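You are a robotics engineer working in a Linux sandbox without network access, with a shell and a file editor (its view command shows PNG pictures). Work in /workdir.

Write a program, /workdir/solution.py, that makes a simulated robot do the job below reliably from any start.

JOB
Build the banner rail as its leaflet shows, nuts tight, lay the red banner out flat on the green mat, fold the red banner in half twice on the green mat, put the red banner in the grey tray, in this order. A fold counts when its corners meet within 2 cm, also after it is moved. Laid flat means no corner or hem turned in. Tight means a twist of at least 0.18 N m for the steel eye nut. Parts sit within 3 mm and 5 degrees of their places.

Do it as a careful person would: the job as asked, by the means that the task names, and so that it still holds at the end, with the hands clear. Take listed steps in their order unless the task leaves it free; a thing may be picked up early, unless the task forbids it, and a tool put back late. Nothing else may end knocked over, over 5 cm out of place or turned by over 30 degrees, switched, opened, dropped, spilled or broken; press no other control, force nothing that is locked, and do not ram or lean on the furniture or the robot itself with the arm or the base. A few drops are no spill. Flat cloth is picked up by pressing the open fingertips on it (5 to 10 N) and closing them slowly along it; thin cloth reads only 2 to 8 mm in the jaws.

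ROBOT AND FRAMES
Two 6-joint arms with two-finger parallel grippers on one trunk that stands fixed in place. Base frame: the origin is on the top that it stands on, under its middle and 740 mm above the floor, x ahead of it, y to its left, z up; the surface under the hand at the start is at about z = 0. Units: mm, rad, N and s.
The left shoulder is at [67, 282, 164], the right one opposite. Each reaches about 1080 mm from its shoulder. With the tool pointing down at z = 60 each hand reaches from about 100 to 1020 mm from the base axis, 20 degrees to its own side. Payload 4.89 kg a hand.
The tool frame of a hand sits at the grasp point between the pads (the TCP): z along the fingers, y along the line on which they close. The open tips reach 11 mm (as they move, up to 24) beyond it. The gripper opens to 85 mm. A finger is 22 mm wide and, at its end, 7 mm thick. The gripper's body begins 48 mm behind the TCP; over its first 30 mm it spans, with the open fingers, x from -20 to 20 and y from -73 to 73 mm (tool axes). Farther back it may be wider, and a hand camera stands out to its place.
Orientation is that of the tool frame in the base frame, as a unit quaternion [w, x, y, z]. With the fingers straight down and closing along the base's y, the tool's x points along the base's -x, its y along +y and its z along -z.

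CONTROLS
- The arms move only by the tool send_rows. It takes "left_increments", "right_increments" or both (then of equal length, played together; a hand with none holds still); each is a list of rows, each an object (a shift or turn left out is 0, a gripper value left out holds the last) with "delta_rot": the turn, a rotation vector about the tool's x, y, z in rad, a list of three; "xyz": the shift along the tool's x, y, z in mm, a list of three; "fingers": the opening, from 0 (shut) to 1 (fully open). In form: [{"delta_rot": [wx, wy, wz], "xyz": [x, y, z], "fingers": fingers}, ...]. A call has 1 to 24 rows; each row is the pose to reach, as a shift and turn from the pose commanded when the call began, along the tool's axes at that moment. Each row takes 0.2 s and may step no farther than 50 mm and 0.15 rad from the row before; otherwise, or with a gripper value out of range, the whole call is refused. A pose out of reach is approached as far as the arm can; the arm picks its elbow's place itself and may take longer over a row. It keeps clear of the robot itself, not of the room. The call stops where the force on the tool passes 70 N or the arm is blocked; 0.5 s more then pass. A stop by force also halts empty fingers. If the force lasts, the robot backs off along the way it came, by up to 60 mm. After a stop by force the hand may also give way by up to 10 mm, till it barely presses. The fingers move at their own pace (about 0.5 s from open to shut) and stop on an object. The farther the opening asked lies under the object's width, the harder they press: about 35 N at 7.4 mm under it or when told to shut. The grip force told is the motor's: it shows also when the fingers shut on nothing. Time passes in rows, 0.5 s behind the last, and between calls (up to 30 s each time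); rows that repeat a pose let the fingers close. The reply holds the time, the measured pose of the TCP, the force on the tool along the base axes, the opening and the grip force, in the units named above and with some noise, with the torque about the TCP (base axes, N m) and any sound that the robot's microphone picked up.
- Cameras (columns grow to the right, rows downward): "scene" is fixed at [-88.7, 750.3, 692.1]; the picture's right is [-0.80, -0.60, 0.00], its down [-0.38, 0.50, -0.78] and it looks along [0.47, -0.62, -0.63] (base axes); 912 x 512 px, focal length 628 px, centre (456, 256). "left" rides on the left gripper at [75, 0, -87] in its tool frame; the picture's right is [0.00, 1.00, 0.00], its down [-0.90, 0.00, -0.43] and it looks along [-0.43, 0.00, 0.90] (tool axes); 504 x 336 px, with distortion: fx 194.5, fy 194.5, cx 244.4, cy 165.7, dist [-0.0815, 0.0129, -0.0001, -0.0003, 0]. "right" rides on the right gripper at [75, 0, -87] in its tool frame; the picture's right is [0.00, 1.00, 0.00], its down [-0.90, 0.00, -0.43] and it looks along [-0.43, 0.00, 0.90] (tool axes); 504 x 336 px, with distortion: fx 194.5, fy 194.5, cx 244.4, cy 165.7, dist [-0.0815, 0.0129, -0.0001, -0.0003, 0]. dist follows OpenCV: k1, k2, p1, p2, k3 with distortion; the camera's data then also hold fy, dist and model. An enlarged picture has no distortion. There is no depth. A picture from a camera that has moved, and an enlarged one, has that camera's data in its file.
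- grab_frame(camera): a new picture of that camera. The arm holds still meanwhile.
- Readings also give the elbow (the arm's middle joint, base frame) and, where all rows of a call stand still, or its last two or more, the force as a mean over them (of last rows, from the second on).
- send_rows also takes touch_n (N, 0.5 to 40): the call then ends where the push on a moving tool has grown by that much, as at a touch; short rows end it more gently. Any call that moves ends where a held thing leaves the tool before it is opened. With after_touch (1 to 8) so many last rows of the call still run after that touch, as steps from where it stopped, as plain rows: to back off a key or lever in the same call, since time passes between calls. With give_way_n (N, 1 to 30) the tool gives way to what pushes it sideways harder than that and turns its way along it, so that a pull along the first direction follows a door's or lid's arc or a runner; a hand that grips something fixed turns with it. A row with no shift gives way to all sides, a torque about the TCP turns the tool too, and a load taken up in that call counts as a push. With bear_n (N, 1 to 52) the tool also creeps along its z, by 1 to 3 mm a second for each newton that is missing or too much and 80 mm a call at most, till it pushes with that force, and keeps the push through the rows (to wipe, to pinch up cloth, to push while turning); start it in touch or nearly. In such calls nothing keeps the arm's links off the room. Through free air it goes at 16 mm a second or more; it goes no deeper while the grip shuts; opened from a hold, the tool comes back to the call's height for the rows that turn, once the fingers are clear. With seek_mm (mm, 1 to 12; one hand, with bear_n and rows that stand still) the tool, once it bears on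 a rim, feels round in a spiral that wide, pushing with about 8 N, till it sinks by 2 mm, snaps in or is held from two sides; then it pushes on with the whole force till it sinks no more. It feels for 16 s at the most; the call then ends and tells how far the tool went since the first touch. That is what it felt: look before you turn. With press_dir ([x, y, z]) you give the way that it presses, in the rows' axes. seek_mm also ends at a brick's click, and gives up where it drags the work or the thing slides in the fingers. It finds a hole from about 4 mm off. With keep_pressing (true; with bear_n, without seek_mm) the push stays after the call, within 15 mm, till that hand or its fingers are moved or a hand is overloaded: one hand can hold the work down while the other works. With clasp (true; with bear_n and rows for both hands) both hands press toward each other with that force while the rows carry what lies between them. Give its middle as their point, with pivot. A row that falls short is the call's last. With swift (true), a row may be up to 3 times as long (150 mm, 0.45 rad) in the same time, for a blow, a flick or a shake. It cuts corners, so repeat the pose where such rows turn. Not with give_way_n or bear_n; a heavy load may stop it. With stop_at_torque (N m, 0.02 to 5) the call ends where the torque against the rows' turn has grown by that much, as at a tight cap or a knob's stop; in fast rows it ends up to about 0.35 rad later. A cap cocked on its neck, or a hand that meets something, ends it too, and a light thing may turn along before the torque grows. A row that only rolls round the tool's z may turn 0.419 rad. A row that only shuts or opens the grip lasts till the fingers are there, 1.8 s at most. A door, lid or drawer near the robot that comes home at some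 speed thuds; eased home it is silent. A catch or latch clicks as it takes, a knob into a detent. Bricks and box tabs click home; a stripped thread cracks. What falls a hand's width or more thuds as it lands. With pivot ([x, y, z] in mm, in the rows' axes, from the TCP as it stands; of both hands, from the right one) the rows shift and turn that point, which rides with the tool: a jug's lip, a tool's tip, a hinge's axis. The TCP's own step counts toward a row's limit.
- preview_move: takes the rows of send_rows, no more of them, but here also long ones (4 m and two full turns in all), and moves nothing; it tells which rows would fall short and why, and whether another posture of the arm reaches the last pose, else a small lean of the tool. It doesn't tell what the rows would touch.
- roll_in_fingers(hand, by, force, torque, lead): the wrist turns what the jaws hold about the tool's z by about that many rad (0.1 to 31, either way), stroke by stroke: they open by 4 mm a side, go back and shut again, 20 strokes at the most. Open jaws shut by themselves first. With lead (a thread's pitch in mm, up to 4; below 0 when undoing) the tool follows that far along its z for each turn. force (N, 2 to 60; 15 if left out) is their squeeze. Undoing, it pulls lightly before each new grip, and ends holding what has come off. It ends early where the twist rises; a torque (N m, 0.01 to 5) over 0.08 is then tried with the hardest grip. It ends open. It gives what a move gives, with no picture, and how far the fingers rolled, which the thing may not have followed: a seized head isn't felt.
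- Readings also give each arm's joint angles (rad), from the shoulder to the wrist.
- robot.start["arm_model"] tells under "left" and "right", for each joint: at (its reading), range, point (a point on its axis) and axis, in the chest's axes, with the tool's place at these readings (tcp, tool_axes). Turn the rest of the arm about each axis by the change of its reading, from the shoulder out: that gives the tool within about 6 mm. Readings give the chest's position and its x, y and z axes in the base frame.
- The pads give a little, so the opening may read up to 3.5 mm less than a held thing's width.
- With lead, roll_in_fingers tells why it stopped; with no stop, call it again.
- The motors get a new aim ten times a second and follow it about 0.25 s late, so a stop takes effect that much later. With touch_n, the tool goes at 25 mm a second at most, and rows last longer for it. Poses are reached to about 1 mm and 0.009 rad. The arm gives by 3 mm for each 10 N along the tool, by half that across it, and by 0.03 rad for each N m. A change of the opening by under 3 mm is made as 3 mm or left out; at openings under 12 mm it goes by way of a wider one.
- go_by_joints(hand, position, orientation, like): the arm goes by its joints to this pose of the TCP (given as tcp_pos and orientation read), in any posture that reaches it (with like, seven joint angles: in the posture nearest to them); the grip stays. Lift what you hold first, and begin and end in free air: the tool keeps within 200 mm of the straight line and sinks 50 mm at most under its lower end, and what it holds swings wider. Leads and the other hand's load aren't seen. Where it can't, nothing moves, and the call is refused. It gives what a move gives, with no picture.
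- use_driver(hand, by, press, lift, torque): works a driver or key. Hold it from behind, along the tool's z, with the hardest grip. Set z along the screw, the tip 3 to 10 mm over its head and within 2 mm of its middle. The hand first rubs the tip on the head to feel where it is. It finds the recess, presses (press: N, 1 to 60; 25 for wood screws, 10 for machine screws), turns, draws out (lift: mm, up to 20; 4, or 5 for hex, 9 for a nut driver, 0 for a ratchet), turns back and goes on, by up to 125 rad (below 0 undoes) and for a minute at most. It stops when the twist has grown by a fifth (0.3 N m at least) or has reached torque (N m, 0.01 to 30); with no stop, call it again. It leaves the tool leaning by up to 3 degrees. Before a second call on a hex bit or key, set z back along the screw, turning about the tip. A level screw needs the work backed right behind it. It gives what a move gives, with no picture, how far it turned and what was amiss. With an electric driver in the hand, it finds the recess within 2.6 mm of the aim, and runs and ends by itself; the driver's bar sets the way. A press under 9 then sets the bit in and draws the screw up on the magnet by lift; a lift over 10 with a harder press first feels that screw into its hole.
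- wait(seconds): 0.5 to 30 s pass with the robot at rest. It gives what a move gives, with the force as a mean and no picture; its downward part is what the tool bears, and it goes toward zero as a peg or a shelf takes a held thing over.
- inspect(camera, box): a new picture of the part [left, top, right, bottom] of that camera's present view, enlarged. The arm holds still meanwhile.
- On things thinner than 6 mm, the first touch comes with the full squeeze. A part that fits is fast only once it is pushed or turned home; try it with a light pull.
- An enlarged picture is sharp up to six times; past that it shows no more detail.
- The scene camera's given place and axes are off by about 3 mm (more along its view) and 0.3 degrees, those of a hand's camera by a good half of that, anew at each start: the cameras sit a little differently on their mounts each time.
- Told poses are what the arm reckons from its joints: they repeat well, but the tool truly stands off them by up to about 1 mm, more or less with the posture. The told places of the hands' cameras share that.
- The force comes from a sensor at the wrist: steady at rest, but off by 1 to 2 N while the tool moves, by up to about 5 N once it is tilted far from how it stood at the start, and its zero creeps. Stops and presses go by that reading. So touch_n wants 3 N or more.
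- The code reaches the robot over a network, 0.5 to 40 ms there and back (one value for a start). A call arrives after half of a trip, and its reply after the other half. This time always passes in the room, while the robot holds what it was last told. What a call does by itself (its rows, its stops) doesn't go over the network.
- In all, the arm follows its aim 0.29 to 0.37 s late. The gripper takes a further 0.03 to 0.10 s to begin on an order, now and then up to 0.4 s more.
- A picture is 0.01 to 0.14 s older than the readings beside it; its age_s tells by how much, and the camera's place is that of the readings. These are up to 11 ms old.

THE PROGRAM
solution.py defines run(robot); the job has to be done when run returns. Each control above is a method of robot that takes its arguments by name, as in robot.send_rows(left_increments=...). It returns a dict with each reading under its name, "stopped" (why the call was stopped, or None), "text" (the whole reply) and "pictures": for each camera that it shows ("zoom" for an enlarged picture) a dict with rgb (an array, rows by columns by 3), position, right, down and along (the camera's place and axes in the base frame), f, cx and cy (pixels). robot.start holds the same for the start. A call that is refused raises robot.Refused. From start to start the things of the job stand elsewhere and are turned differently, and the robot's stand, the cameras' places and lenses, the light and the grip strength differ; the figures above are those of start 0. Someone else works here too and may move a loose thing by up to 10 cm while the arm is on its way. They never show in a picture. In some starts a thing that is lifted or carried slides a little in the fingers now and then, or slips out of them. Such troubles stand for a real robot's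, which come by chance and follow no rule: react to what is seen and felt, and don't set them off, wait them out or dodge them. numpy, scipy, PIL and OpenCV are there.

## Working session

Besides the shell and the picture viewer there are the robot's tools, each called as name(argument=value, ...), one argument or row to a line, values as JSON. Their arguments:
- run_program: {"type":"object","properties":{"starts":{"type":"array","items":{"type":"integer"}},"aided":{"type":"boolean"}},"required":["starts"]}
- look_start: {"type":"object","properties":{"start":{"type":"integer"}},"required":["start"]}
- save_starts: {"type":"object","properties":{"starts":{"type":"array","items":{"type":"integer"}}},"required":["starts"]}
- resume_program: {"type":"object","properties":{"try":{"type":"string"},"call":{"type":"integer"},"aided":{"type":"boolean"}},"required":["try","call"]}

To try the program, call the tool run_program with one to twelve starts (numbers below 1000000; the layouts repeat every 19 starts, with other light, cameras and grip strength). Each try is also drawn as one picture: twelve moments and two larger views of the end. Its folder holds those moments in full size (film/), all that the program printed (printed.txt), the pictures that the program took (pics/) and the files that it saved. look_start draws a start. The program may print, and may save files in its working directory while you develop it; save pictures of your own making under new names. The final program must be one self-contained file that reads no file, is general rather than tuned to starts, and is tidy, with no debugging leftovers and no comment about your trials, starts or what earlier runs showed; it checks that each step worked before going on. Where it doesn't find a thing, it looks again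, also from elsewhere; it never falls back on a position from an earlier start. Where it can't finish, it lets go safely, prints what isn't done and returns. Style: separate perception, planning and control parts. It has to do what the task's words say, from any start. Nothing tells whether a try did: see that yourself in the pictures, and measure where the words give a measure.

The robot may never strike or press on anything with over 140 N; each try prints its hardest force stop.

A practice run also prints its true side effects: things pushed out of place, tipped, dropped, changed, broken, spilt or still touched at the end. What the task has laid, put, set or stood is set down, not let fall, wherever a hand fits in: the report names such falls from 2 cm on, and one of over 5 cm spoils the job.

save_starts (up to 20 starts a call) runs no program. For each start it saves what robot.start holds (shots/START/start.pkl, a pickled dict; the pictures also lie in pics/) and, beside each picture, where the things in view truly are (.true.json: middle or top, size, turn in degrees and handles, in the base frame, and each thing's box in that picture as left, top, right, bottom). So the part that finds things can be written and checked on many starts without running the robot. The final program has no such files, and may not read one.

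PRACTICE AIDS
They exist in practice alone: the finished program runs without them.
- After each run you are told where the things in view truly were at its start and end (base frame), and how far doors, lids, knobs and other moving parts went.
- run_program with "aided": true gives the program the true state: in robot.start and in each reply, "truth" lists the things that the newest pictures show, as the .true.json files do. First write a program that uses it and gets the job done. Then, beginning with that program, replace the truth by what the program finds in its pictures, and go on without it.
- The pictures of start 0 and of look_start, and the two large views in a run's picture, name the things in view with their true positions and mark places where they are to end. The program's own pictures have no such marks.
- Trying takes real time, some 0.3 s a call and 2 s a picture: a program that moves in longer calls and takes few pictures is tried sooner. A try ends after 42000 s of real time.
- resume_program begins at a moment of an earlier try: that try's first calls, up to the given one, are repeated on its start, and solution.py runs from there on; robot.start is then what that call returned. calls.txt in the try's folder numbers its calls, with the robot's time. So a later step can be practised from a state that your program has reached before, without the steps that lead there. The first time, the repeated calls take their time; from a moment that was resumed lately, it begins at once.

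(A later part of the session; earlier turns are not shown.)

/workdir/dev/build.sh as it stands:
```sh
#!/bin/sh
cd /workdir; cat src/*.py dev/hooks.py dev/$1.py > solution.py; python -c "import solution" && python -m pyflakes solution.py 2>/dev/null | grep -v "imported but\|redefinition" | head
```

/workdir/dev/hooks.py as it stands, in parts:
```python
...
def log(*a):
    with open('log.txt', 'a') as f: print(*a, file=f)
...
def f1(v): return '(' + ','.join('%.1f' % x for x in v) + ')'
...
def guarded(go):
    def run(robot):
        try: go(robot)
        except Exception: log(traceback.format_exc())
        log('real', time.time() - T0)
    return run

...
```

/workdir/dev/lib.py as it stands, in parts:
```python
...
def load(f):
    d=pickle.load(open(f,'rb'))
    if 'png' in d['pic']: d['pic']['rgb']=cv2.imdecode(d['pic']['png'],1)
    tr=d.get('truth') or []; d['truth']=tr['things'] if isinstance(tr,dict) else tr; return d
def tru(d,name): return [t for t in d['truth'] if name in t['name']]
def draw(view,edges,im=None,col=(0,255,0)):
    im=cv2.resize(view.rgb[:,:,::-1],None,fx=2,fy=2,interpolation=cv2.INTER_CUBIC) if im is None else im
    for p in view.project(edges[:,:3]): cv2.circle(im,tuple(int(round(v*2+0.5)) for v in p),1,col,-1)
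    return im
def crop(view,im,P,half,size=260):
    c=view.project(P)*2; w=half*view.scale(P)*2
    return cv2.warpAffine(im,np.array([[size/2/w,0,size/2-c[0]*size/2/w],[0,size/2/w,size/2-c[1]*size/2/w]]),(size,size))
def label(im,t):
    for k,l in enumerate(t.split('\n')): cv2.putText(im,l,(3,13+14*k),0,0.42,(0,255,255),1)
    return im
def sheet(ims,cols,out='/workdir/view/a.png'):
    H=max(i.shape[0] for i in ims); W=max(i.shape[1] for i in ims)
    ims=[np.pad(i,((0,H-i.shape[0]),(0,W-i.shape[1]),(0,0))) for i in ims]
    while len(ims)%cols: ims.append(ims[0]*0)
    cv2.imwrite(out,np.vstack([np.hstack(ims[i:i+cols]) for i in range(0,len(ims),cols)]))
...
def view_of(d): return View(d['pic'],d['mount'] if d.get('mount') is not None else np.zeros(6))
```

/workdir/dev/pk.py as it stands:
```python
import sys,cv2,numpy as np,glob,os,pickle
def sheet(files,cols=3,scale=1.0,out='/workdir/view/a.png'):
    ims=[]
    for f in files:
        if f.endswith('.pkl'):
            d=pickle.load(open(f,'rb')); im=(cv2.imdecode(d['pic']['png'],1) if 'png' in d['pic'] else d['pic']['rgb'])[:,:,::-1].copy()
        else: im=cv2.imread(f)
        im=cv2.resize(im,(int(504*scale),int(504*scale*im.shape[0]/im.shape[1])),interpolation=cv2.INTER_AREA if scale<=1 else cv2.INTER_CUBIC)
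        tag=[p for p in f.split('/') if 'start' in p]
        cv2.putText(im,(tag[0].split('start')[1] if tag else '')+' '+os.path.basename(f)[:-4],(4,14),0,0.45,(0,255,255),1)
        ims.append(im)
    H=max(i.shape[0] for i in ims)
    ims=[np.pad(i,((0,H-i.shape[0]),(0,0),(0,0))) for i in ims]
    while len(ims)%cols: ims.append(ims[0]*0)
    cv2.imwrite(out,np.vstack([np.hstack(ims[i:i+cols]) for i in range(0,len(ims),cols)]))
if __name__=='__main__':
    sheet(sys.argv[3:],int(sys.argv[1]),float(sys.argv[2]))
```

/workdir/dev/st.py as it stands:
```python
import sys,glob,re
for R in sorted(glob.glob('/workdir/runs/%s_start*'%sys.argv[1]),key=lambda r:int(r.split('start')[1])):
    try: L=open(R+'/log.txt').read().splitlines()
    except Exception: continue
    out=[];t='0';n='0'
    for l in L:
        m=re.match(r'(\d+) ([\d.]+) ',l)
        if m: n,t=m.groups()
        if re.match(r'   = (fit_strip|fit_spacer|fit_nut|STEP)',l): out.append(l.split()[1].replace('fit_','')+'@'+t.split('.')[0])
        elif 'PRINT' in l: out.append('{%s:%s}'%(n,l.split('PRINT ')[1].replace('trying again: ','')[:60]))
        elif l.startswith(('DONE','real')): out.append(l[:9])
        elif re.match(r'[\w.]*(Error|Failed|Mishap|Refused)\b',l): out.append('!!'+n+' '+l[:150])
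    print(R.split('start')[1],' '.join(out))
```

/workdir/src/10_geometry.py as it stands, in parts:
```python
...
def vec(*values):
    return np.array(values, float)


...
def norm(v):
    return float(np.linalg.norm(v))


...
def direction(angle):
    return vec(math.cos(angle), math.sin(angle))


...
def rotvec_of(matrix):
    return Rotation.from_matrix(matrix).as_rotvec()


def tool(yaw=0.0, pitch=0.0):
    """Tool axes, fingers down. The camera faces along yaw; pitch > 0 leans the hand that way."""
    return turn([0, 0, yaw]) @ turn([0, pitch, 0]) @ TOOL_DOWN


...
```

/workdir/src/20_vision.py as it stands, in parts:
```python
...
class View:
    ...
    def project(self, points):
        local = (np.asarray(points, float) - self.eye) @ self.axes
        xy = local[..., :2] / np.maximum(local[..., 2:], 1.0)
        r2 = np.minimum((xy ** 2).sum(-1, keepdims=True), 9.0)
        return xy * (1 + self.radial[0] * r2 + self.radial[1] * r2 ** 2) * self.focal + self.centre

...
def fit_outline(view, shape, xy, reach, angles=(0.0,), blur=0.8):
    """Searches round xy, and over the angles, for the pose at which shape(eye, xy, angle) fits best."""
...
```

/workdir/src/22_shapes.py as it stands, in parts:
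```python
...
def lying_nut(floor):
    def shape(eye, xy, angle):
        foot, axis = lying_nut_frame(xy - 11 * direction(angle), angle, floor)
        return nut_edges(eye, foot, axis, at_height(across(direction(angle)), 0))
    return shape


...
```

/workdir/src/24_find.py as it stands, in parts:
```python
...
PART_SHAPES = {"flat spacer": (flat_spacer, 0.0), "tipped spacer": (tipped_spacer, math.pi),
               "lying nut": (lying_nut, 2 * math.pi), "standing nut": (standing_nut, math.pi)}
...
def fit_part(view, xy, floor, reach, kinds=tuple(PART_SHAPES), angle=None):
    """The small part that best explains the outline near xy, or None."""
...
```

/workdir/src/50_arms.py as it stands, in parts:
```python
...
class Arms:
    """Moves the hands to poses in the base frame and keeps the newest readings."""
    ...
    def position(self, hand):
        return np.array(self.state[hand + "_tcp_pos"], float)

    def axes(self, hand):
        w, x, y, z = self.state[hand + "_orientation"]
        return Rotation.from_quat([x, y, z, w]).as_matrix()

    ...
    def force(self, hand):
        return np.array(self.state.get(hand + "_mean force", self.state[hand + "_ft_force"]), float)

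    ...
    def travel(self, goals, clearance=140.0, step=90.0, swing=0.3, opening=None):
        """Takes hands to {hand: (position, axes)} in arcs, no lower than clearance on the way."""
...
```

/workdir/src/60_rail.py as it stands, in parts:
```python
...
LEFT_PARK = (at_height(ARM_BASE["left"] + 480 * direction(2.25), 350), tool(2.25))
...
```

run_program(
  starts=[0,2,3,5,6,8,10,12],
  aided=true,
)

```text
start 0: the program ran to its end; ended at 210 s after 172 calls; force stops 0; side effects: none; picture: runs/014_start0/film.png
truly, at the start (base frame, mm): black clamp strip middle [348.0, 297.0, 5.0], turned 1.0 degrees; white nylon spacer middle [368.0, 423.0, 5.0], turned 15.0 degrees; steel eye nut middle [274.0, 437.0, 8.0], turned 161.0 degrees; steel eye nut middle [389.0, 364.0, 8.0], turned 29.0 degrees; red banner middle [347.0, -36.0, 23.0], its own corners [[218.0, -102.0, 4.0], [331.0, -54.0, 4.0], [498.0, -105.0, 4.0], [369.0, 24.0, 39.0]], 24% lying open; green mat top [372.0, -100.0, 3.0], turned -90.0 degrees; grey tray top [327.0, -535.0, 4.0], turned -103.0 degrees; banner rail leaflet middle [644.0, 200.0, 133.0], turned -90.0 degrees; banner rail middle [372.0, 235.0, 29.0], turned 0.0 degrees
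truly, at the end (base frame, mm): black clamp strip middle [371.0, 236.0, 29.0], turned 0.0 degrees; white nylon spacer middle [257.0, 236.0, 38.0], turned -36.0 degrees; white nylon spacer middle [487.0, 237.0, 38.0], turned -52.0 degrees; steel eye nut middle [274.0, 437.0, 8.0], turned 161.0 degrees; steel eye nut middle [404.0, 369.0, 8.0], turned 23.0 degrees; red banner middle [347.0, -36.0, 23.0], its own corners [[218.0, -102.0, 4.0], [331.0, -54.0, 4.0], [498.0, -105.0, 4.0], [369.0, 24.0, 39.0]], 24% lying open; green mat top [372.0, -100.0, 3.0], turned -90.0 degrees; grey tray top [327.0, -535.0, 4.0], turned -103.0 degrees; banner rail middle [371.0, 236.0, 29.0], turned 0.0 degrees; banner rail leaflet middle [644.0, 200.0, 133.0], turned -90.0 degrees

start 2: the program ran to its end; ended at 423 s after 253 calls; force stops 0; side effects: rail eye is still touched; picture: runs/014_start2/film.png
truly, at the start (base frame, mm): black clamp strip middle [368.0, 299.0, 5.0], turned -2.0 degrees; white nylon spacer middle [593.0, 460.0, 5.0], turned 127.0 degrees; white nylon spacer middle [242.0, 399.0, 5.0], turned -10.0 degrees; steel eye nut middle [485.0, 400.0, 8.0], turned 90.0 degrees; steel eye nut middle [328.0, 450.0, 8.0], turned 117.0 degrees; red banner middle [361.0, -112.0, 27.0], its own corners [[287.0, -202.0, 4.0], [369.0, -169.0, 4.0], [480.0, -174.0, 7.0], [373.0, -75.0, 52.0]], 21% lying open; green mat top [372.0, -100.0, 3.0], turned -90.0 degrees; grey tray top [452.0, -519.0, 4.0], turned -91.0 degrees; banner rail leaflet middle [644.0, 200.0, 133.0], turned -90.0 degrees; banner rail middle [372.0, 235.0, 29.0], turned 0.0 degrees
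truly, at the end (base frame, mm): black clamp strip middle [374.0, 235.0, 28.0], turned 0.0 degrees; white nylon spacer middle [488.0, 235.0, 38.0], turned -31.0 degrees; white nylon spacer middle [258.0, 235.0, 38.0], turned -175.0 degrees; steel eye nut middle [258.0, 236.0, 63.0], turned 33.0 degrees; steel eye nut middle [488.0, 235.0, 65.0], turned 57.0 degrees; red banner middle [361.0, -112.0, 27.0], its own corners [[287.0, -202.0, 4.0], [369.0, -169.0, 4.0], [480.0, -174.0, 7.0], [373.0, -75.0, 52.0]], 21% lying open; green mat top [372.0, -100.0, 3.0], turned -90.0 degrees; banner rail middle [373.0, 236.0, 29.0], turned 0.0 degrees; banner rail leaflet middle [644.0, 200.0, 133.0], turned -90.0 degrees

start 3: the program ran to its end; ended at 368 s after 225 calls; force stops 0; side effects: none; picture: runs/014_start3/film.png
truly, at the start (base frame, mm): black clamp strip middle [281.0, 273.0, 5.0], turned -8.0 degrees; white nylon spacer middle [319.0, 386.0, 5.0], turned -124.0 degrees; white nylon spacer middle [305.0, 342.0, 5.0], turned -88.0 degrees; steel eye nut middle [383.0, 407.0, 8.0], turned 104.0 degrees; steel eye nut middle [250.0, 381.0, 8.0], turned 20.0 degrees; red banner middle [312.0, -154.0, 25.0], its own corners [[256.0, -279.0, 4.0], [343.0, -218.0, 4.0], [473.0, -159.0, 4.0], [303.0, -81.0, 16.0]], 25% lying open; grey tray top [424.0, -590.0, 4.0], turned -95.0 degrees; banner rail leaflet middle [599.0, 197.0, 133.0], turned -90.0 degrees
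truly, at the end (base frame, mm): black clamp strip middle [321.0, 185.0, 28.0], turned 0.0 degrees; white nylon spacer middle [436.0, 185.0, 38.0], turned 180.0 degrees; white nylon spacer middle [207.0, 186.0, 38.0], turned -149.0 degrees; steel eye nut middle [436.0, 184.0, 63.0], turned 14.0 degrees; steel eye nut middle [206.0, 186.0, 63.0], turned 12.0 degrees; red banner middle [312.0, -154.0, 25.0], its own corners [[256.0, -279.0, 4.0], [343.0, -218.0, 4.0], [473.0, -159.0, 4.0], [303.0, -81.0, 16.0]], 25% lying open; grey tray top [424.0, -590.0, 4.0], turned -95.0 degrees; banner rail middle [321.0, 185.0, 29.0], turned 0.0 degrees; banner rail leaflet middle [599.0, 197.0, 133.0], turned -90.0 degrees

start 5: the program ran to its end; ended at 396 s after 219 calls; force stops 0; side effects: none; picture: runs/014_start5/film.png
truly, at the start (base frame, mm): black clamp strip middle [384.0, 306.0, 5.0], turned 0.0 degrees; white nylon spacer middle [284.0, 445.0, 5.0], turned 137.0 degrees; white nylon spacer middle [442.0, 401.0, 5.0], turned 87.0 degrees; steel eye nut middle [171.0, 362.0, 8.0], turned -104.0 degrees; steel eye nut middle [281.0, 382.0, 8.0], turned -63.0 degrees; red banner middle [353.0, -125.0, 26.0], its own corners [[233.0, -179.0, 4.0], [344.0, -186.0, 4.0], [462.0, -229.0, 18.0], [304.0, -120.0, 53.0]], 21% lying open; green mat top [372.0, -100.0, 3.0], turned -90.0 degrees; grey tray top [332.0, -533.0, 4.0], turned -93.0 degrees; banner rail leaflet middle [648.0, 210.0, 133.0], turned -90.0 degrees; banner rail middle [372.0, 235.0, 29.0], turned 0.0 degrees
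truly, at the end (base frame, mm): black clamp strip middle [371.0, 236.0, 28.0], turned 0.0 degrees; white nylon spacer middle [485.0, 236.0, 38.0], turned 73.0 degrees; white nylon spacer middle [256.0, 236.0, 38.0], turned 47.0 degrees; steel eye nut middle [486.0, 236.0, 63.0], turned 15.0 degrees; steel eye nut middle [256.0, 236.0, 63.0], turned 26.0 degrees; red banner middle [353.0, -125.0, 26.0], its own corners [[233.0, -179.0, 4.0], [344.0, -186.0, 4.0], [462.0, -229.0, 18.0], [304.0, -120.0, 53.0]], 21% lying open; green mat top [372.0, -100.0, 3.0], turned -90.0 degrees; grey tray top [332.0, -533.0, 4.0], turned -93.0 degrees; banner rail middle [371.0, 236.0, 29.0], turned 0.0 degrees; banner rail leaflet middle [648.0, 210.0, 133.0], turned -90.0 degrees

start 6: the program ran to its end; ended at 422 s after 278 calls; force stops 0; side effects: none; picture: runs/014_start6/film.png
truly, at the start (base frame, mm): black clamp strip middle [307.0, 479.0, 5.0], turned 5.0 degrees; white nylon spacer middle [198.0, 357.0, 5.0], turned -131.0 degrees; white nylon spacer middle [392.0, 359.0, 5.0], turned -49.0 degrees; steel eye nut middle [495.0, 335.0, 8.0], turned 146.0 degrees; steel eye nut middle [453.0, 406.0, 8.0], turned 52.0 degrees; red banner middle [347.0, -101.0, 27.0], its own corners [[226.0, -152.0, 4.0], [336.0, -159.0, 4.0], [480.0, -197.0, 12.0], [363.0, -36.0, 52.0]], 23% lying open; green mat top [372.0, -50.0, 3.0], turned -90.0 degrees
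truly, at the end (base frame, mm): black clamp strip middle [432.0, 268.0, 37.0], turned -123.0 degrees; white nylon spacer middle [367.0, 174.0, 39.0], turned -50.0 degrees; white nylon spacer middle [494.0, 365.0, 55.0], turned 162.0 degrees; steel eye nut middle [491.0, 365.0, 79.0], turned -95.0 degrees; steel eye nut middle [364.0, 173.0, 69.0], turned 1.0 degrees; red banner middle [347.0, -101.0, 27.0], its own corners [[226.0, -152.0, 4.0], [336.0, -159.0, 4.0], [480.0, -197.0, 12.0], [363.0, -36.0, 52.0]], 23% lying open; green mat top [372.0, -50.0, 3.0], turned -90.0 degrees; grey tray top [317.0, -473.0, 4.0], turned -102.0 degrees; banner rail middle [432.0, 269.0, 37.0], turned -123.0 degrees

start 8: the program ran to its end; ended at 422 s after 244 calls; force stops 0; side effects: rail eye is still touched; picture: runs/014_start8/film.png
truly, at the start (base frame, mm): black clamp strip middle [250.0, 261.0, 5.0], turned 8.0 degrees; white nylon spacer middle [67.0, 291.0, 5.0], turned 27.0 degrees; white nylon spacer middle [261.0, 424.0, 5.0], turned 77.0 degrees; steel eye nut middle [275.0, 364.0, 8.0], turned -162.0 degrees; steel eye nut middle [355.0, 340.0, 8.0], turned 119.0 degrees; red banner middle [389.0, -202.0, 25.0], its own corners [[265.0, -253.0, 4.0], [371.0, -257.0, 4.0], [490.0, -324.0, 4.0], [447.0, -146.0, 5.0]], 25% lying open; green mat top [322.0, -150.0, 3.0], turned -90.0 degrees; grey tray top [380.0, -557.0, 4.0], turned -87.0 degrees; banner rail leaflet middle [594.0, 150.0, 133.0], turned -90.0 degrees
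truly, at the end (base frame, mm): black clamp strip middle [321.0, 186.0, 29.0], turned 0.0 degrees; white nylon spacer middle [436.0, 187.0, 39.0], turned -3.0 degrees; steel eye nut middle [436.0, 188.0, 64.0], turned 56.0 degrees; steel eye nut middle [206.0, 188.0, 63.0], turned 35.0 degrees; red banner middle [389.0, -202.0, 25.0], its own corners [[265.0, -253.0, 4.0], [371.0, -257.0, 4.0], [490.0, -324.0, 4.0], [447.0, -146.0, 5.0]], 25% lying open; green mat top [322.0, -150.0, 3.0], turned -90.0 degrees; grey tray top [380.0, -557.0, 4.0], turned -87.0 degrees; banner rail middle [321.0, 186.0, 29.0], turned 0.0 degrees; banner rail leaflet middle [594.0, 150.0, 133.0], turned -90.0 degrees

start 10: the program ran to its end; ended at 204 s after 168 calls; force stops 0; side effects: none; picture: runs/014_start10/film.png
truly, at the start (base frame, mm): black clamp strip middle [373.0, 311.0, 5.0], turned -3.0 degrees; white nylon spacer middle [296.0, 388.0, 5.0], turned -124.0 degrees; white nylon spacer middle [523.0, 387.0, 5.0], turned 88.0 degrees; steel eye nut middle [79.0, 264.0, 8.0], turned -94.0 degrees; steel eye nut middle [383.0, 373.0, 8.0], turned -99.0 degrees; red banner middle [320.0, -47.0, 24.0], its own corners [[256.0, -169.0, 4.0], [353.0, -109.0, 8.0], [435.0, -65.0, 4.0], [280.0, 10.0, 51.0]], 22% lying open; green mat top [372.0, -100.0, 3.0], turned -90.0 degrees; grey tray top [331.0, -548.0, 4.0], turned -96.0 degrees; banner rail leaflet middle [646.0, 218.0, 133.0], turned -89.0 degrees; banner rail middle [372.0, 235.0, 29.0], turned 0.0 degrees
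truly, at the end (base frame, mm): black clamp strip middle [372.0, 235.0, 29.0], turned 0.0 degrees; white nylon spacer middle [256.0, 235.0, 38.0], turned -178.0 degrees; white nylon spacer middle [486.0, 234.0, 38.0], turned 40.0 degrees; steel eye nut middle [79.0, 264.0, 8.0], turned -94.0 degrees; steel eye nut middle [383.0, 373.0, 8.0], turned -99.0 degrees; red banner middle [320.0, -47.0, 24.0], its own corners [[256.0, -169.0, 4.0], [353.0, -109.0, 8.0], [435.0, -65.0, 4.0], [280.0, 10.0, 51.0]], 22% lying open; banner rail middle [371.0, 234.0, 29.0], turned 0.0 degrees

start 12: the program ran to its end; ended at 424 s after 248 calls; force stops 0; side effects: rail eye is still touched; picture: runs/014_start12/film.png
truly, at the start (base frame, mm): black clamp strip middle [364.0, 271.0, 5.0], turned -1.0 degrees; white nylon spacer middle [446.0, 372.0, 5.0], turned 63.0 degrees; white nylon spacer middle [176.0, 391.0, 5.0], turned -85.0 degrees; steel eye nut middle [37.0, 172.0, 8.0], turned -7.0 degrees; steel eye nut middle [375.0, 348.0, 8.0], turned 125.0 degrees; red banner middle [367.0, -94.0, 25.0], its own corners [[288.0, -198.0, 4.0], [391.0, -157.0, 4.0], [525.0, -120.0, 6.0], [369.0, -22.0, 29.0]], 23% lying open; green mat top [372.0, -150.0, 3.0], turned -90.0 degrees; grey tray top [401.0, -581.0, 4.0], turned -84.0 degrees; banner rail leaflet middle [644.0, 150.0, 133.0], turned -90.0 degrees; banner rail middle [372.0, 185.0, 29.0], turned 0.0 degrees
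truly, at the end (base frame, mm): black clamp strip middle [371.0, 184.0, 31.0], turned 0.0 degrees; white nylon spacer middle [256.0, 183.0, 39.0], turned -6.0 degrees; white nylon spacer middle [486.0, 183.0, 41.0], turned 123.0 degrees; steel eye nut middle [255.0, 181.0, 64.0], turned 25.0 degrees; steel eye nut middle [485.0, 181.0, 67.0], turned 52.0 degrees; red banner middle [367.0, -94.0, 25.0], its own corners [[288.0, -198.0, 4.0], [391.0, -157.0, 4.0], [525.0, -120.0, 6.0], [369.0, -22.0, 29.0]], 23% lying open; green mat top [372.0, -150.0, 3.0], turned -90.0 degrees; grey tray top [401.0, -581.0, 4.0], turned -84.0 degrees; banner rail middle [371.0, 183.0, 31.0], turned 0.0 degrees; banner rail leaflet middle [644.0, 150.0, 133.0], turned -90.0 degrees
```

```bash
cd /workdir && python dev/st.py 014 | cut -c1-900; L=$(grep -n "screw_down" runs/014_start3/log.txt | head -1 | cut -d: -f1); sed -n "$((L-5)),+42p" runs/014_start3/log.txt | sed 's/screw_down<fit_nut//; s/the torque against the turn.*/TQ/' | cut -c1-130
```

```text
0 strip@73 spacer@90 {75:the flat spacer slipped} spacer@122 {106:the lying nut looks different at each look} {115:the standing nut looks different at each look} {124:the lying nut looks different at each look} {133:the standing nut looks different at each look} {142:the standing nut looks different at each look} {151:the lying nut looks different at each look} {160:the lying nut looks different at each look} {172:the fingers missed the standing nut} real 719.
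2 {46:the strip's holes were not seen} strip@86 {91:the flat spacer did not go on} spacer@128 spacer@168 nut@316 !!253 SystemError: dev time limit real 1627
3 {46:the strip's holes were not seen} strip@77 spacer@93 spacer@108 nut@229 nut@366 DONE real 1516
5 strip@56 spacer@84 spacer@104 nut@249 nut@394 DONE real 1674
6 strip@83 spacer@106 spacer@129 nut@265 {181:the lying nut slipped} {196:the right hand did not get where it was sent} {230:the right hand did not get where it was sent} {268:the standing nut did not go on} !!278 SystemError: dev time limit real 1588
8 strip@53 spacer@82 spacer@98 nut@232 {191:the standing nut did not go on} {207:the standing nut did not go on} !!244 SystemError: dev time limit real 1763
10 strip@60 spacer@79 spacer@112 {104:the standing nut looks different at each look} {113:the standing nut looks different at each look} {122:the standing nut looks different at each look} {131:the standing nut looks different at each look} {140:the standing nut looks different at each look} {149:the standing nut looks different at each look} {158:the lying nut looks different at each look} {167:the lying nut looks different at each look} real 690.
12 {51:the fingers missed the strip} strip@101 spacer@116 spacer@152 nut@285 !!248 SystemError: dev time limit real 1801
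133 151.7 grip<take  r(320.5,67.4,76.6) F(0.1,0.6,-1.1) T-0.01 j0.83 w6.0 
134 155.3 thread_on<fit_nut  r(206.3,185.0,103.1) F(0.2,0.4,0.0) T-0.01 j-2.85 w6.0 
135 156.2 thread_on<fit_nut  r(206.0,183.4,94.4) F(0.3,0.4,-0.5) T0.00 j-2.85 w6.0 
136 157.2 lower<thread_on touch_n=5 r(205.8,184.3,90.0) F(1.9,0.5,-3.7) T0.04 j-2.85 w6.0 STOP the force on the tool changed by as
   = lower 0.20
137 158.3  bear_n=6 r(205.6,184.7,89.7) F(-0.2,-0.6,4.6) T0.00 j-2.85 w6.0 
138 162.2  bear_n=6 r(206.0,184.7,88.8) F(-1.4,0.7,6.7) T0.02 j2.85 w6.0 
139 163.0   r(206.0,184.6,88.9) F(-1.4,1.8,2.8) T-0.01 j2.85 w6.0 
140 166.2   r(206.4,183.8,87.6) F(-0.6,0.1,-0.3) T0.03 j-0.30 w6.0 
141 168.4  stop_at_torque=0.12 r(206.6,184.5,87.0) F(1.1,0.8,-0.2) T0.01 j2.84 w6.0 
142 171.9   r(205.8,183.9,88.7) F(-0.2,0.7,-0.3) T-0.03 j-0.29 w6.0 
143 174.1  stop_at_torque=0.12 r(206.0,184.3,88.2) F(-1.5,3.8,-0.3) T0.04 j2.85 w6.0 
144 177.1   r(206.2,183.8,88.2) F(-0.7,0.5,-0.5) T0.01 j-0.30 w6.0 
145 179.3  stop_at_torque=0.12 r(206.5,184.0,87.7) F(-1.1,3.1,-0.3) T0.01 j2.85 w6.0 
146 182.6   r(206.6,183.8,87.4) F(-0.5,0.4,-0.2) T0.02 j-0.29 w6.0 
147 184.8  stop_at_torque=0.12 r(206.4,184.4,86.8) F(0.7,0.8,-0.2) T0.02 j2.85 w6.0 
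148 187.8   r(206.5,184.2,87.5) F(0.1,1.3,-0.2) T-0.01 j-0.30 w6.0 
149 190.4  stop_at_torque=0.12 r(206.8,184.3,87.0) F(-0.3,1.6,0.3) T0.03 j2.85 w6.0 
150 193.7   r(206.7,184.2,86.9) F(0.0,0.5,0.2) T0.03 j-0.30 w6.0 
151 196.0  stop_at_torque=0.12 r(206.2,184.1,86.5) F(0.4,1.2,0.0) T0.03 j2.85 w6.0 
152 199.2   r(206.6,184.6,85.3) F(0.1,0.2,-0.4) T0.03 j-0.30 w6.0 
153 201.4  stop_at_torque=0.12 r(206.2,184.2,84.8) F(-0.6,0.9,-0.1) T0.03 j2.85 w6.0 
154 204.8   r(206.7,184.3,85.6) F(0.4,0.3,0.1) T0.01 j-0.30 w6.0 
155 207.1  stop_at_torque=0.12 r(207.1,184.7,85.1) F(0.8,0.9,-0.2) T0.02 j2.85 w6.0 
156 210.1   r(206.3,184.1,85.2) F(-0.1,0.5,0.1) T0.02 j-0.30 w6.0 
157 212.3  stop_at_torque=0.12 r(205.7,184.2,84.7) F(1.6,1.3,-0.2) T0.02 j2.85 w6.0 
158 215.7   r(207.1,183.7,85.1) F(-0.3,1.2,-0.3) T0.03 j-0.29 w6.0 
159 218.0  stop_at_torque=0.12 r(207.0,184.4,84.5) F(-1.0,2.3,-0.1) T0.03 j2.85 w6.0 
160 221.0   r(206.4,183.4,84.1) F(1.0,0.6,-0.1) T0.02 j-0.30 w6.0 
161 222.3  stop_at_torque=0.12 r(206.0,183.8,84.0) F(-0.1,1.6,-0.1) T-0.26 j0.62 w6.0 STOP the torque grew by the amount asked; th
162 227.7  stop_at_torque=0.6 r(205.9,184.2,84.0) F(0.0,1.2,-0.2) T0.19 j0.92 w6.0 STOP the torque grew by the amount asked; the c
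163 228.7 let_go<screw_down  r(205.9,184.1,83.9) F(0.1,0.5,-0.1) T0.00 j0.92 w40.0 
164 229.7 let_go<screw_down  r(206.1,184.0,134.4) F(0.0,0.8,-0.4) T-0.01 j0.92 w40.0 
   = fit_nut None
   = choose_grasp [grasp lying nut right o-16 yaw0.26 lean0.00>0.00]
166 232.3 take<fetch  r(364.2,399.0,79.5) F(0.3,0.3,-0.1) T0.00 j0.81 w30.8 
167   pic 049_check_from_hover
   = fit_part [lying nut (379.1,405.2) 15 s0.49]
   = fit_part [lying nut (379.1,405.2) 375 s0.49]
168 234.8 grip<take  r(362.7,400.8,62.0) F(0.2,0.6,-0.1) T0.00 j0.80 w30.8 
169 236.9 grip<take touch_n=8 r(363.2,400.7,25.5) F(0.2,0.7,0.5) T0.01 j0.79 w30.8 
170 237.9 grip<take  r(363.2,400.7,25.5) F(0.2,0.8,0.3) T0.01 j0.79 w21.6 
171 239.1 grip<take  r(363.3,400.8,58.3) F(0.4,0.5,-1.0) T0.00 j0.79 w21.6 
```

```bash
cd /workdir && awk '$1==97,$1==107' runs/014_start0/log.txt | cut -c1-140; awk '$1==95,$1==104' runs/014_start10/log.txt | cut -c1-140 | head -16; echo; awk '$1==175,$1==197' runs/014_start6/log.txt | cut -c1-170
```

```text
97 122.6 look_down<look_at_stud  r(505.3,236.6,116.8) F(0.1,0.0,0.0) T0.01 j0.80 w30.0 
98   pic 037_look_down
   = look_at_stud ((486.2,236.5) True True)
   = fit_spacer None
   = choose_grasp [grasp standing nut right o0 yaw0.71 lean0.00>0.00]
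100 124.3 take<fetch  r(388.3,360.0,95.1) F(0.2,0.1,0.5) T0.01 j0.30 w24.0 
101   pic 038_check_from_hover
   = fit_part [standing nut (392.3,358.9) 54 s0.32]
   = fit_part [lying nut (386.8,366.8) 300 s0.41]
   = choose_grasp [grasp lying nut right o-16 yaw8.38 lean0.00>0.00]
103 128.1 take<fetch  r(378.9,380.5,80.8) F(0.2,0.1,-0.3) T0.01 j-1.06 w30.8 
104   pic 039_check_from_hover
   = fit_part [lying nut (387.3,367.5) 296 s0.32]
   = fit_part [standing nut (389.2,360.7) 76 s0.39]
   = choose_grasp [grasp standing nut right o0 yaw1.33 lean0.00>0.00]
106 131.7 take<fetch  r(389.3,360.8,96.4) F(0.5,0.0,0.3) T0.00 j-0.31 w24.0 
107   pic 040_check_from_hover
95 112.7 look_down<look_at_stud  r(508.1,236.2,116.0) F(-0.1,0.0,0.1) T0.01 j0.80 w29.6 
96   pic 032_look_down
   = look_at_stud ((486.3,235.4) True True)
   = fit_spacer None
   = choose_grasp [grasp lying nut right o-16 yaw6.23 lean0.00>0.00]
98 115.1 take<fetch  r(100.0,268.1,78.7) F(0.1,0.0,-0.1) T-0.01 j1.36 w29.6 
99   pic 033_check_from_hover
   = fit_part None
   = fit_part [standing nut (74.9,265.0) 14 s0.40]
   = choose_grasp [grasp standing nut right o0 yaw0.24 lean0.00>0.00]
101 118.2 take<fetch  r(75.6,265.6,95.7) F(-0.4,-0.1,0.3) T0.00 j1.12 w23.6 
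102   pic 034_check_from_hover
   = fit_part [standing nut (74.8,264.7) 35 s0.40]
   = fit_part [standing nut (74.8,264.7) 35 s0.40]
   = choose_grasp [grasp standing nut right o0 yaw0.61 lean0.00>0.00]
104 121.3 take<fetch  r(75.1,264.3,95.6) F(0.3,-0.1,0.2) T-0.01 j0.74 w23.6 

175 267.8 take<fetch  r(431.0,405.4,83.2) F(0.1,0.5,0.3) T-0.01 j-1.50 w30.8 
176   pic 037_check_from_hover
   = fit_part [lying nut (451.3,406.9) 324 s0.44]
   = fit_part [lying nut (451.3,406.9) 323 s0.44]
177 270.5 grip<take  r(433.5,407.2,64.4) F(0.2,0.1,0.5) T-0.01 j-1.50 w30.8 
178 272.6 grip<take touch_n=8 r(436.4,413.2,29.3) F(0.2,0.1,0.7) T0.00 j-1.50 w30.8 
179 273.6 grip<take  r(436.6,414.1,29.7) F(0.0,0.0,1.1) T-0.01 j-1.49 w21.6 
180 274.7 grip<take  r(434.6,409.3,61.7) F(0.2,-0.1,0.3) T-0.01 j-1.50 w21.6 
   = free_spot [box (370.6,170.4) 0.2 (70.0,70.0)]
181 277.8 set_aside<fetch  r(386.8,173.5,47.6) F(-0.3,-0.3,0.0) T0.02 j0.94 w0.0 STOP the held thing left the tool; the commanded p
   PRINT trying again: the lying nut slipped
182 278.8 let_go<recover  r(386.8,173.5,47.5) F(-0.3,-0.2,-0.2) T0.02 j0.94 w36.8 
183 279.9 let_go<recover  r(384.2,183.4,96.7) F(-0.1,-0.5,-0.3) T0.00 j0.95 w36.8 
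184 281.3 search<fetch  r(450.3,170.0,360.2) F(-0.5,-0.3,0.0) T-0.01 j0.80 w36.8 
185   pic 038_search
186   pic 039_search
187   pic 040_search
188   pic 041_search
   = fit_part [standing nut (353.3,157.5) 98 s0.61]
   = choose_grasp [grasp standing nut right o0 yaw1.71 lean0.00>0.00]
190 284.9 take<fetch  r(353.1,157.7,98.9) F(-0.1,0.0,0.4) T0.01 j-0.82 w24.0 
191   pic 042_check_from_hover
   = fit_part [standing nut (353.5,158.6) 98 s0.66]
192 286.3 grip<take  r(353.3,158.7,80.1) F(0.2,0.1,0.4) T0.01 j-0.82 w24.0 
193 288.4 grip<take touch_n=8 r(353.8,158.8,43.9) F(0.1,-0.2,0.5) T0.02 j-0.81 w24.0 
194 289.4 grip<take  r(353.7,158.8,43.9) F(-0.1,-0.2,0.3) T0.01 j-0.81 w6.0 
195 290.5 grip<take  r(353.6,158.5,77.1) F(-0.3,-0.3,-0.4) T0.00 j-0.81 w6.0 
196 292.0 thread_on<fit_nut  r(412.5,218.6,134.8) F(-0.2,-0.2,0.2) T0.00 j-1.76 w0.0 STOP the held thing left the tool; the commanded p
   PRINT trying again: the right hand did not get where it was sent
197 293.1 let_go<recover  r(412.5,218.6,134.8) F(-0.3,-0.3,0.2) T0.00 j-1.76 w30.0 
```

```bash
cd /workdir && awk '$1==185,$1==191' runs/014_start8/log.txt | cut -c1-170; awk '$1==201,$1==207' runs/014_start8/log.txt | cut -c1-170;  awk '$1==217,$1==223' runs/014_start8/log.txt | cut -c1-170; for s in 2 5 6 8 12; do grep -h -B1 -A1 "screw_down.*STOP" runs/014_start$s/log.txt | grep -v "^--" | sed 's/screw_down<fit_nut//; s/STOP the torque.*/TQ/' | cut -c1-110; done
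```

```text
185 271.9 grip<take  r(320.8,70.6,43.5) F(0.2,0.2,0.5) T0.02 j0.83 w6.0 
186 273.1 grip<take  r(320.8,70.8,76.6) F(0.1,0.3,-0.6) T0.00 j0.83 w6.0 
187 276.8 thread_on<fit_nut  r(435.9,184.6,102.3) F(0.0,0.1,-0.2) T0.02 j-2.85 w6.0 
188 277.7 thread_on<fit_nut  r(435.3,185.1,94.8) F(-0.1,0.4,0.2) T0.01 j-2.86 w6.0 
189 278.8 lower<thread_on touch_n=5 r(435.2,185.5,93.2) F(0.2,0.2,1.7) T0.01 j-2.85 w6.0 STOP the force on the tool changed by as much as w
   = lower 3.90
190 291.8 thread_on<fit_nut bear_n=8 seek_mm=3 r(441.1,190.3,91.0) F(0.3,0.6,7.7) T0.03 j-2.85 w6.0 STOP it sank and bears again, or is held from two 
191 292.7 thread_on<fit_nut  r(440.4,190.5,104.8) F(0.2,0.3,-0.4) T0.01 j-2.85 w6.0 
201 306.0 grip<take  r(325.2,70.3,43.3) F(0.1,0.2,0.5) T0.01 j0.83 w6.0 
202 307.1 grip<take  r(324.9,70.3,76.4) F(0.3,0.3,-0.2) T0.01 j0.83 w6.0 
203 310.8 thread_on<fit_nut  r(436.5,185.6,102.7) F(-0.2,0.1,0.1) T0.02 j-2.84 w6.0 
204 311.7 thread_on<fit_nut  r(436.6,185.7,100.2) F(-1.9,-2.5,12.9) T0.00 j-2.85 w6.0 
205 312.7 lower<thread_on touch_n=5 r(436.7,185.7,100.2) F(0.2,0.3,1.5) T0.01 j-2.85 w6.0 STOP the force on the tool changed by as much as w
   = lower 11.10
206 316.6 thread_on<fit_nut bear_n=8 seek_mm=3 r(437.1,184.2,91.3) F(-0.9,-0.7,6.3) T0.03 j-2.86 w6.0 STOP it sank and bears again, or is held from two 
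207 317.5 thread_on<fit_nut  r(437.2,184.3,104.5) F(0.1,0.2,-0.5) T0.00 j-2.86 w6.0 
217 330.9 grip<take  r(321.9,71.4,43.8) F(-0.1,0.6,0.4) T0.01 j0.83 w6.0 
218 332.0 grip<take  r(322.1,71.4,76.5) F(-0.2,0.4,-0.4) T0.00 j0.83 w6.0 
219 335.7 thread_on<fit_nut  r(435.4,185.1,103.4) F(0.1,0.5,0.3) T0.02 j-2.85 w6.0 
220 336.6 thread_on<fit_nut  r(436.3,184.9,93.9) F(-0.3,0.2,0.0) T0.01 j-2.86 w6.0 
221 337.7 lower<thread_on touch_n=5 r(436.3,185.4,92.7) F(-0.2,0.5,1.0) T0.02 j-2.86 w6.0 STOP the force on the tool changed by as much as w
   = lower 3.10
222 353.2 thread_on<fit_nut bear_n=8 seek_mm=3 r(442.2,189.4,90.8) F(0.6,0.2,7.7) T0.01 j-2.86 w6.0 STOP it sank and bears again, or is held from two 
223 354.3 screw_down<fit_nut bear_n=6 r(442.1,189.4,90.8) F(-1.3,-1.5,3.9) T0.00 j-2.86 w6.0 
191 272.6   r(259.7,239.2,84.9) F(-5.1,2.8,0.3) T-0.06 j-0.30 w5.9 
192 275.9  stop_at_torque=0.12 r(257.8,236.6,86.0) F(-1.7,0.0,-0.1) T-0.02 j2.76 w5.9 TQ
193 278.2  stop_at_torque=0.28 r(256.4,236.9,86.9) F(-6.0,1.2,1.0) T0.13 j2.99 w5.9 
202 307.1   r(259.4,238.2,82.9) F(-1.2,0.3,1.1) T-0.01 j-0.16 w5.9 
203 308.2  stop_at_torque=0.12 r(259.8,237.6,82.9) F(-1.6,-0.8,0.9) T-0.20 j0.28 w5.9 TQ
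204 313.6  stop_at_torque=0.51 r(260.2,237.2,82.9) F(-0.8,-0.2,0.7) T0.08 j0.52 w5.9 TQ
205 314.9 let_go<screw_down  r(260.2,237.2,82.9) F(-1.2,1.0,0.6) T0.01 j0.52 w40.0 
248 407.9   r(490.5,238.6,85.5) F(-4.7,1.3,0.9) T-0.04 j-0.30 w5.9 
249 411.1  stop_at_torque=0.12 r(486.9,236.3,86.9) F(-4.1,0.3,0.5) T0.03 j2.68 w5.9 TQ
250 413.8  stop_at_torque=0.25 r(486.9,236.4,87.5) F(-3.8,0.7,-0.2) T0.08 j2.97 w5.9 
141 196.5   r(259.1,239.4,85.3) F(-2.8,0.7,-0.1) T-0.06 j-0.29 w6.0 
142 200.5  stop_at_torque=0.12 r(258.2,237.6,87.4) F(1.8,-0.5,0.5) T-0.06 j2.58 w6.0 TQ
143 204.0  stop_at_torque=0.32 r(256.0,237.6,87.6) F(-4.7,-0.2,0.9) T0.15 j2.98 w6.4 
148 220.2   r(258.0,239.6,84.6) F(-0.4,-0.2,0.8) T0.01 j-0.15 w6.0 
149 223.5  stop_at_torque=0.12 r(256.0,237.5,85.9) F(0.7,-1.4,0.9) T-0.01 j2.90 w6.0 TQ
150 224.8  stop_at_torque=0.34 r(255.7,237.6,85.9) F(-1.2,-0.4,0.4) T0.08 j2.98 w6.0 
155 240.6   r(257.9,239.6,83.0) F(-0.8,-0.9,0.9) T0.03 j-0.16 w6.0 
156 241.8  stop_at_torque=0.12 r(259.5,238.7,82.8) F(1.1,-1.8,0.1) T-0.23 j0.34 w6.0 TQ
157 247.6  stop_at_torque=0.58 r(260.2,238.0,83.0) F(1.1,-1.3,0.6) T0.09 j0.65 w6.0 TQ
158 248.7 let_go<screw_down  r(260.2,238.0,83.0) F(0.7,-0.5,0.7) T-0.01 j0.65 w40.0 
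213 385.5   r(487.5,237.7,82.0) F(-0.6,-0.6,-0.1) T-0.01 j-0.30 w6.0 
214 386.7  stop_at_torque=0.12 r(488.2,236.6,82.1) F(0.2,-1.5,0.1) T-0.23 j0.36 w6.0 TQ
215 392.1  stop_at_torque=0.54 r(488.3,236.4,82.2) F(-0.1,-1.6,-0.2) T0.13 j0.58 w6.0 TQ
216 393.2 let_go<screw_down  r(488.3,236.4,82.1) F(-0.1,-0.5,0.0) T0.01 j0.58 w40.0 
169 257.5   r(256.6,282.8,83.1) F(-1.4,-0.2,0.4) T0.04 j-0.29 w6.0 
170 258.7  stop_at_torque=0.12 r(255.6,283.2,82.9) F(-1.2,-1.5,0.5) T-0.26 j0.41 w6.0 TQ
171 263.1  stop_at_torque=0.62 r(255.3,283.9,82.8) F(-0.7,-0.2,0.4) T0.24 j0.64 w6.0 TQ
172 264.2 let_go<screw_down  r(255.3,283.9,82.7) F(-0.1,-0.1,0.3) T0.00 j0.64 w40.0 
156 225.6   r(205.4,181.7,82.1) F(2.8,0.1,0.2) T-0.03 j-0.31 w6.0 
157 226.8  stop_at_torque=0.12 r(204.0,182.3,82.2) F(0.3,0.0,-0.6) T-0.21 j0.32 w6.0 TQ
158 230.5  stop_at_torque=0.5 r(203.5,182.6,82.2) F(-0.2,0.8,0.3) T0.11 j0.53 w6.0 TQ
159 231.6 let_go<screw_down  r(203.5,182.6,82.2) F(-0.1,0.5,0.1) T0.01 j0.53 w40.0 
240 407.3   r(432.7,182.7,84.4) F(5.1,-1.6,0.6) T-0.05 j-0.30 w6.0 
241 410.1  stop_at_torque=0.12 r(435.3,186.0,85.3) F(1.1,0.4,-0.2) T-0.01 j2.31 w6.0 TQ
242 416.0  stop_at_torque=0.28 r(439.7,185.1,87.2) F(12.5,0.7,3.3) T0.14 j2.94 w6.4 
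189 275.8   r(254.9,182.2,83.5) F(-0.1,-0.1,0.0) T0.03 j-0.29 w6.1 
190 276.9  stop_at_torque=0.12 r(254.6,182.7,83.5) F(0.4,0.6,-0.6) T-0.28 j0.36 w6.1 TQ
191 283.6  stop_at_torque=0.63 r(254.0,183.1,84.0) F(-1.0,1.2,-0.3) T0.54 j0.72 w7.6 TQ
192 284.5 let_go<screw_down  r(254.0,183.1,83.9) F(-0.9,0.2,-0.4) T0.00 j0.74 w40.1 
229 356.6   r(483.1,183.4,88.1) F(1.8,0.0,-0.4) T-0.03 j-0.30 w6.1 
230 359.5  stop_at_torque=0.12 r(485.1,185.4,88.8) F(0.4,0.3,-0.4) T-0.02 j2.25 w6.1 TQ
231 364.9  stop_at_torque=0.31 r(488.7,185.3,90.9) F(10.6,1.1,1.6) T0.11 j2.96 w6.1 
232 369.1   r(482.3,183.9,87.1) F(2.4,-1.7,0.2) T-0.03 j-0.18 w6.1 
233 372.1  stop_at_torque=0.12 r(485.6,185.6,87.6) F(0.1,0.7,-0.7) T-0.01 j2.32 w6.1 TQ
234 377.2  stop_at_torque=0.3 r(488.9,185.4,88.9) F(9.5,-0.2,2.0) T0.11 j2.97 w6.1 
235 381.1   r(481.6,184.4,87.2) F(0.8,-1.7,0.3) T0.00 j-0.16 w6.1 
236 383.2  stop_at_torque=0.12 r(486.8,185.7,87.7) F(0.8,0.3,-1.8) T-0.02 j2.50 w6.1 TQ
237 387.0  stop_at_torque=0.34 r(489.1,185.2,89.0) F(8.7,0.7,0.5) T0.10 j2.97 w6.1 
238 390.9   r(483.0,184.0,86.4) F(2.6,-1.3,-0.3) T-0.02 j-0.16 w6.1 
239 394.6  stop_at_torque=0.12 r(487.6,184.9,87.8) F(2.2,1.3,-1.0) T-0.01 j2.77 w6.1 TQ
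240 396.6  stop_at_torque=0.31 r(488.2,185.0,88.4) F(3.5,0.3,-0.1) T0.08 j2.97 w6.1 
243 405.8   r(482.6,182.7,85.4) F(2.6,-0.7,0.2) T-0.04 j-0.16 w6.1 
244 408.8  stop_at_torque=0.12 r(485.8,185.3,86.5) F(0.3,0.4,-0.8) T-0.02 j2.32 w6.1 TQ
245 413.8  stop_at_torque=0.3 r(488.7,185.1,87.7) F(8.3,-0.5,1.1) T0.08 j2.96 w6.5 
246 417.2   r(482.2,183.6,85.1) F(2.2,-1.4,0.2) T-0.03 j-0.17 w6.1 
247 420.0  stop_at_torque=0.12 r(486.5,185.4,85.9) F(1.3,0.3,-1.7) T-0.02 j2.43 w6.1 TQ
248 424.4  stop_at_torque=0.31 r(489.3,185.6,87.6) F(9.1,1.1,0.7) T0.09 j2.99 w6.1 
```

```bash
cd /workdir && grep -rhoi "[^.;]*commanded[^.;]*" runs/00*/log.txt runs/00*/printed.txt runs/01*/printed.txt 2>/dev/null | sed 's/[0-9.-]\+/N/g' | cut -c1-220 | sort | uniq -c | sort -rn | head -8; python dev/pk.py 4 0.62 runs/014_start0/03[89]_check*.pkl runs/014_start0/040_check*.pkl runs/014_start10/03[34]_check*.pkl runs/014_start6/037_check*.pkl runs/014_start3/049_check*.pkl $(ls runs/014_start8/*_look_down.pkl | tail -1)
```

```text
      6  the commanded pose now lies on the row's line, as far along as the tool got
      5  the commanded pose is now the measured one
```

View /workdir/view/a.png

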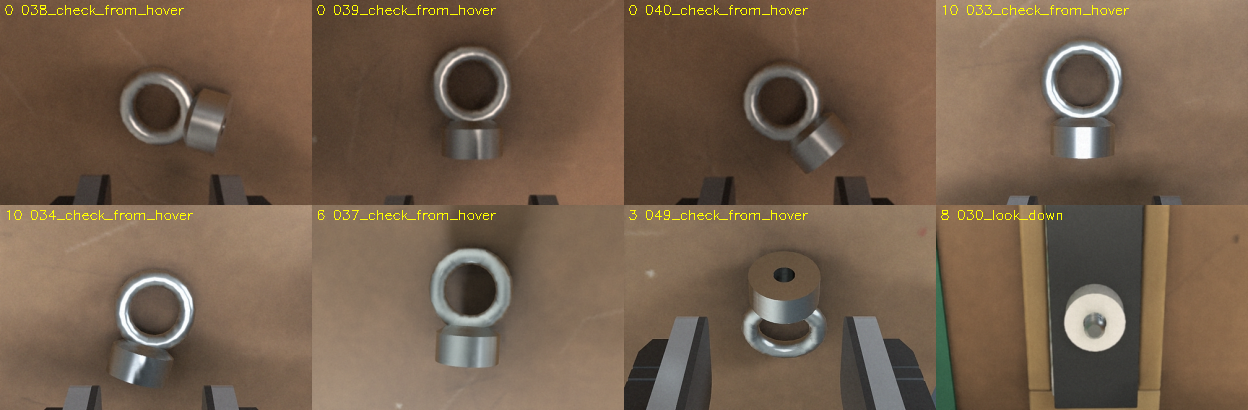

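```bash
cd /workdir && cat > dev/t8.py <<'E'
import sys; sys.path.insert(0,'/workdir/dev')
from lib import *
fs=sorted(glob.glob('runs/014_start0/03[89]_check*.pkl')+glob.glob('runs/014_start0/040_check*.pkl')+glob.glob('runs/014_start10/03[34]_check*.pkl')+glob.glob('runs/014_start6/037_check*.pkl'))
ims=[]
for f in fs:
    d=load(f); v=view_of(d)
    t=min(tru(d,'nut'),key=lambda t:norm(v.project(np.array(t['centre']))-(252,166)))
    c=np.array(t['centre']); a=math.radians(t['yaw']-90); xy=c[:2]-3.3*direction(a)
    s=fit_outline(v,lying_nut(0),xy,3,a+vec(-0.1,0,0.1),1.1); o=fit_part(v,xy,0,16)
    im=draw(v,lying_nut(0)(v.eye,s.xy,s.angle))
    if o: draw(v,PART_SHAPES[o.kind][0](0)(v.eye,o.xy,o.angle),im,(0,0,255))
    ims.append(label(crop(v,im,c,30,400),'true-start %.2f d%.1f a%.0f\n%s %.2f'%(s.score,norm(s.xy-xy),math.degrees(s.angle-a),o and o.kind,o.score if o else 0)))
sheet(ims,3)
E
python dev/t8.py
```

```text
(no output)
```

View /workdir/view/a.png

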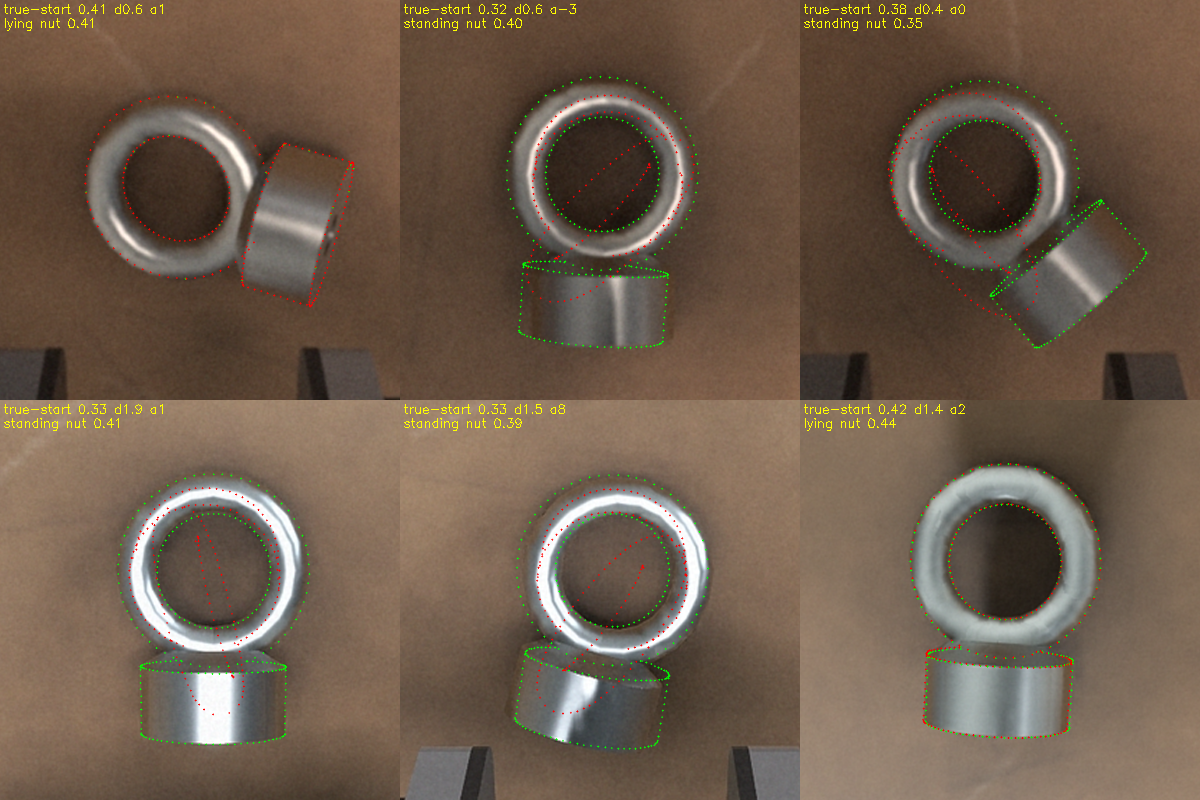

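```bash
cd /workdir && cat > dev/r2.py <<'E'
def go(robot):
    arms=Arms(robot)
    arms.travel({'left':LEFT_PARK,'right':(vec(420,-20,200),tool(0))},200)
    p0=arms.position('right'); r0=tool(0); cum=np.zeros(3); rng=np.random.default_rng(1); E=[]
    def rel(d,n=1,hold=0,**k):
        nonlocal cum
        rows=[{'xyz':(r0.T@d*(i+1)/n).tolist()} for i in range(n)]; rows+=[rows[-1]]*hold
        r=robot.send_rows(right_increments=rows,**k); arms.state=r; cum=cum+d
        e=arms.position('right')-p0-cum
        log('d',f1(d),'err',f1(e),'rot',f1(1000*rotvec_of(arms.axes('right')@r0.T)),'F',f1(arms.force('right')),k,r['stopped'] or '')
    for d in [(0,0,0),(1,0,0),(1,0,0),(1,0,0),(-1,0,0),(-1,0,0),(0,1,0),(0,-1,0),(30,0,0),(-30,0,0),(30,0,0),(-30,0,0),(0,0,-30),(0,0,30),(0,0,-30),(0,0,0),(0,0,30),(0,40,0),(0,-40,0)]: rel(vec(*d))
    rel(vec(0,-250,0),3,swift=True); rel(vec(0,0,0)); rel(vec(0,250,0),3,2,swift=True); rel(vec(150,-200,-100),8); rel(vec(-150,200,100),8)
    rel(vec(0,150,-140),6); rel(vec(0,0,-60),2,touch_n=4); rel(vec(0,0,0),1,2); rel(vec(0,0,0),1,2,bear_n=8); rel(vec(0,0,0),1,2); rel(vec(0,0,5),1,2)
    log(arms.state['text'][:900])
run=guarded(go)
E
dev/build.sh r2
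```

```text
(no output)
```

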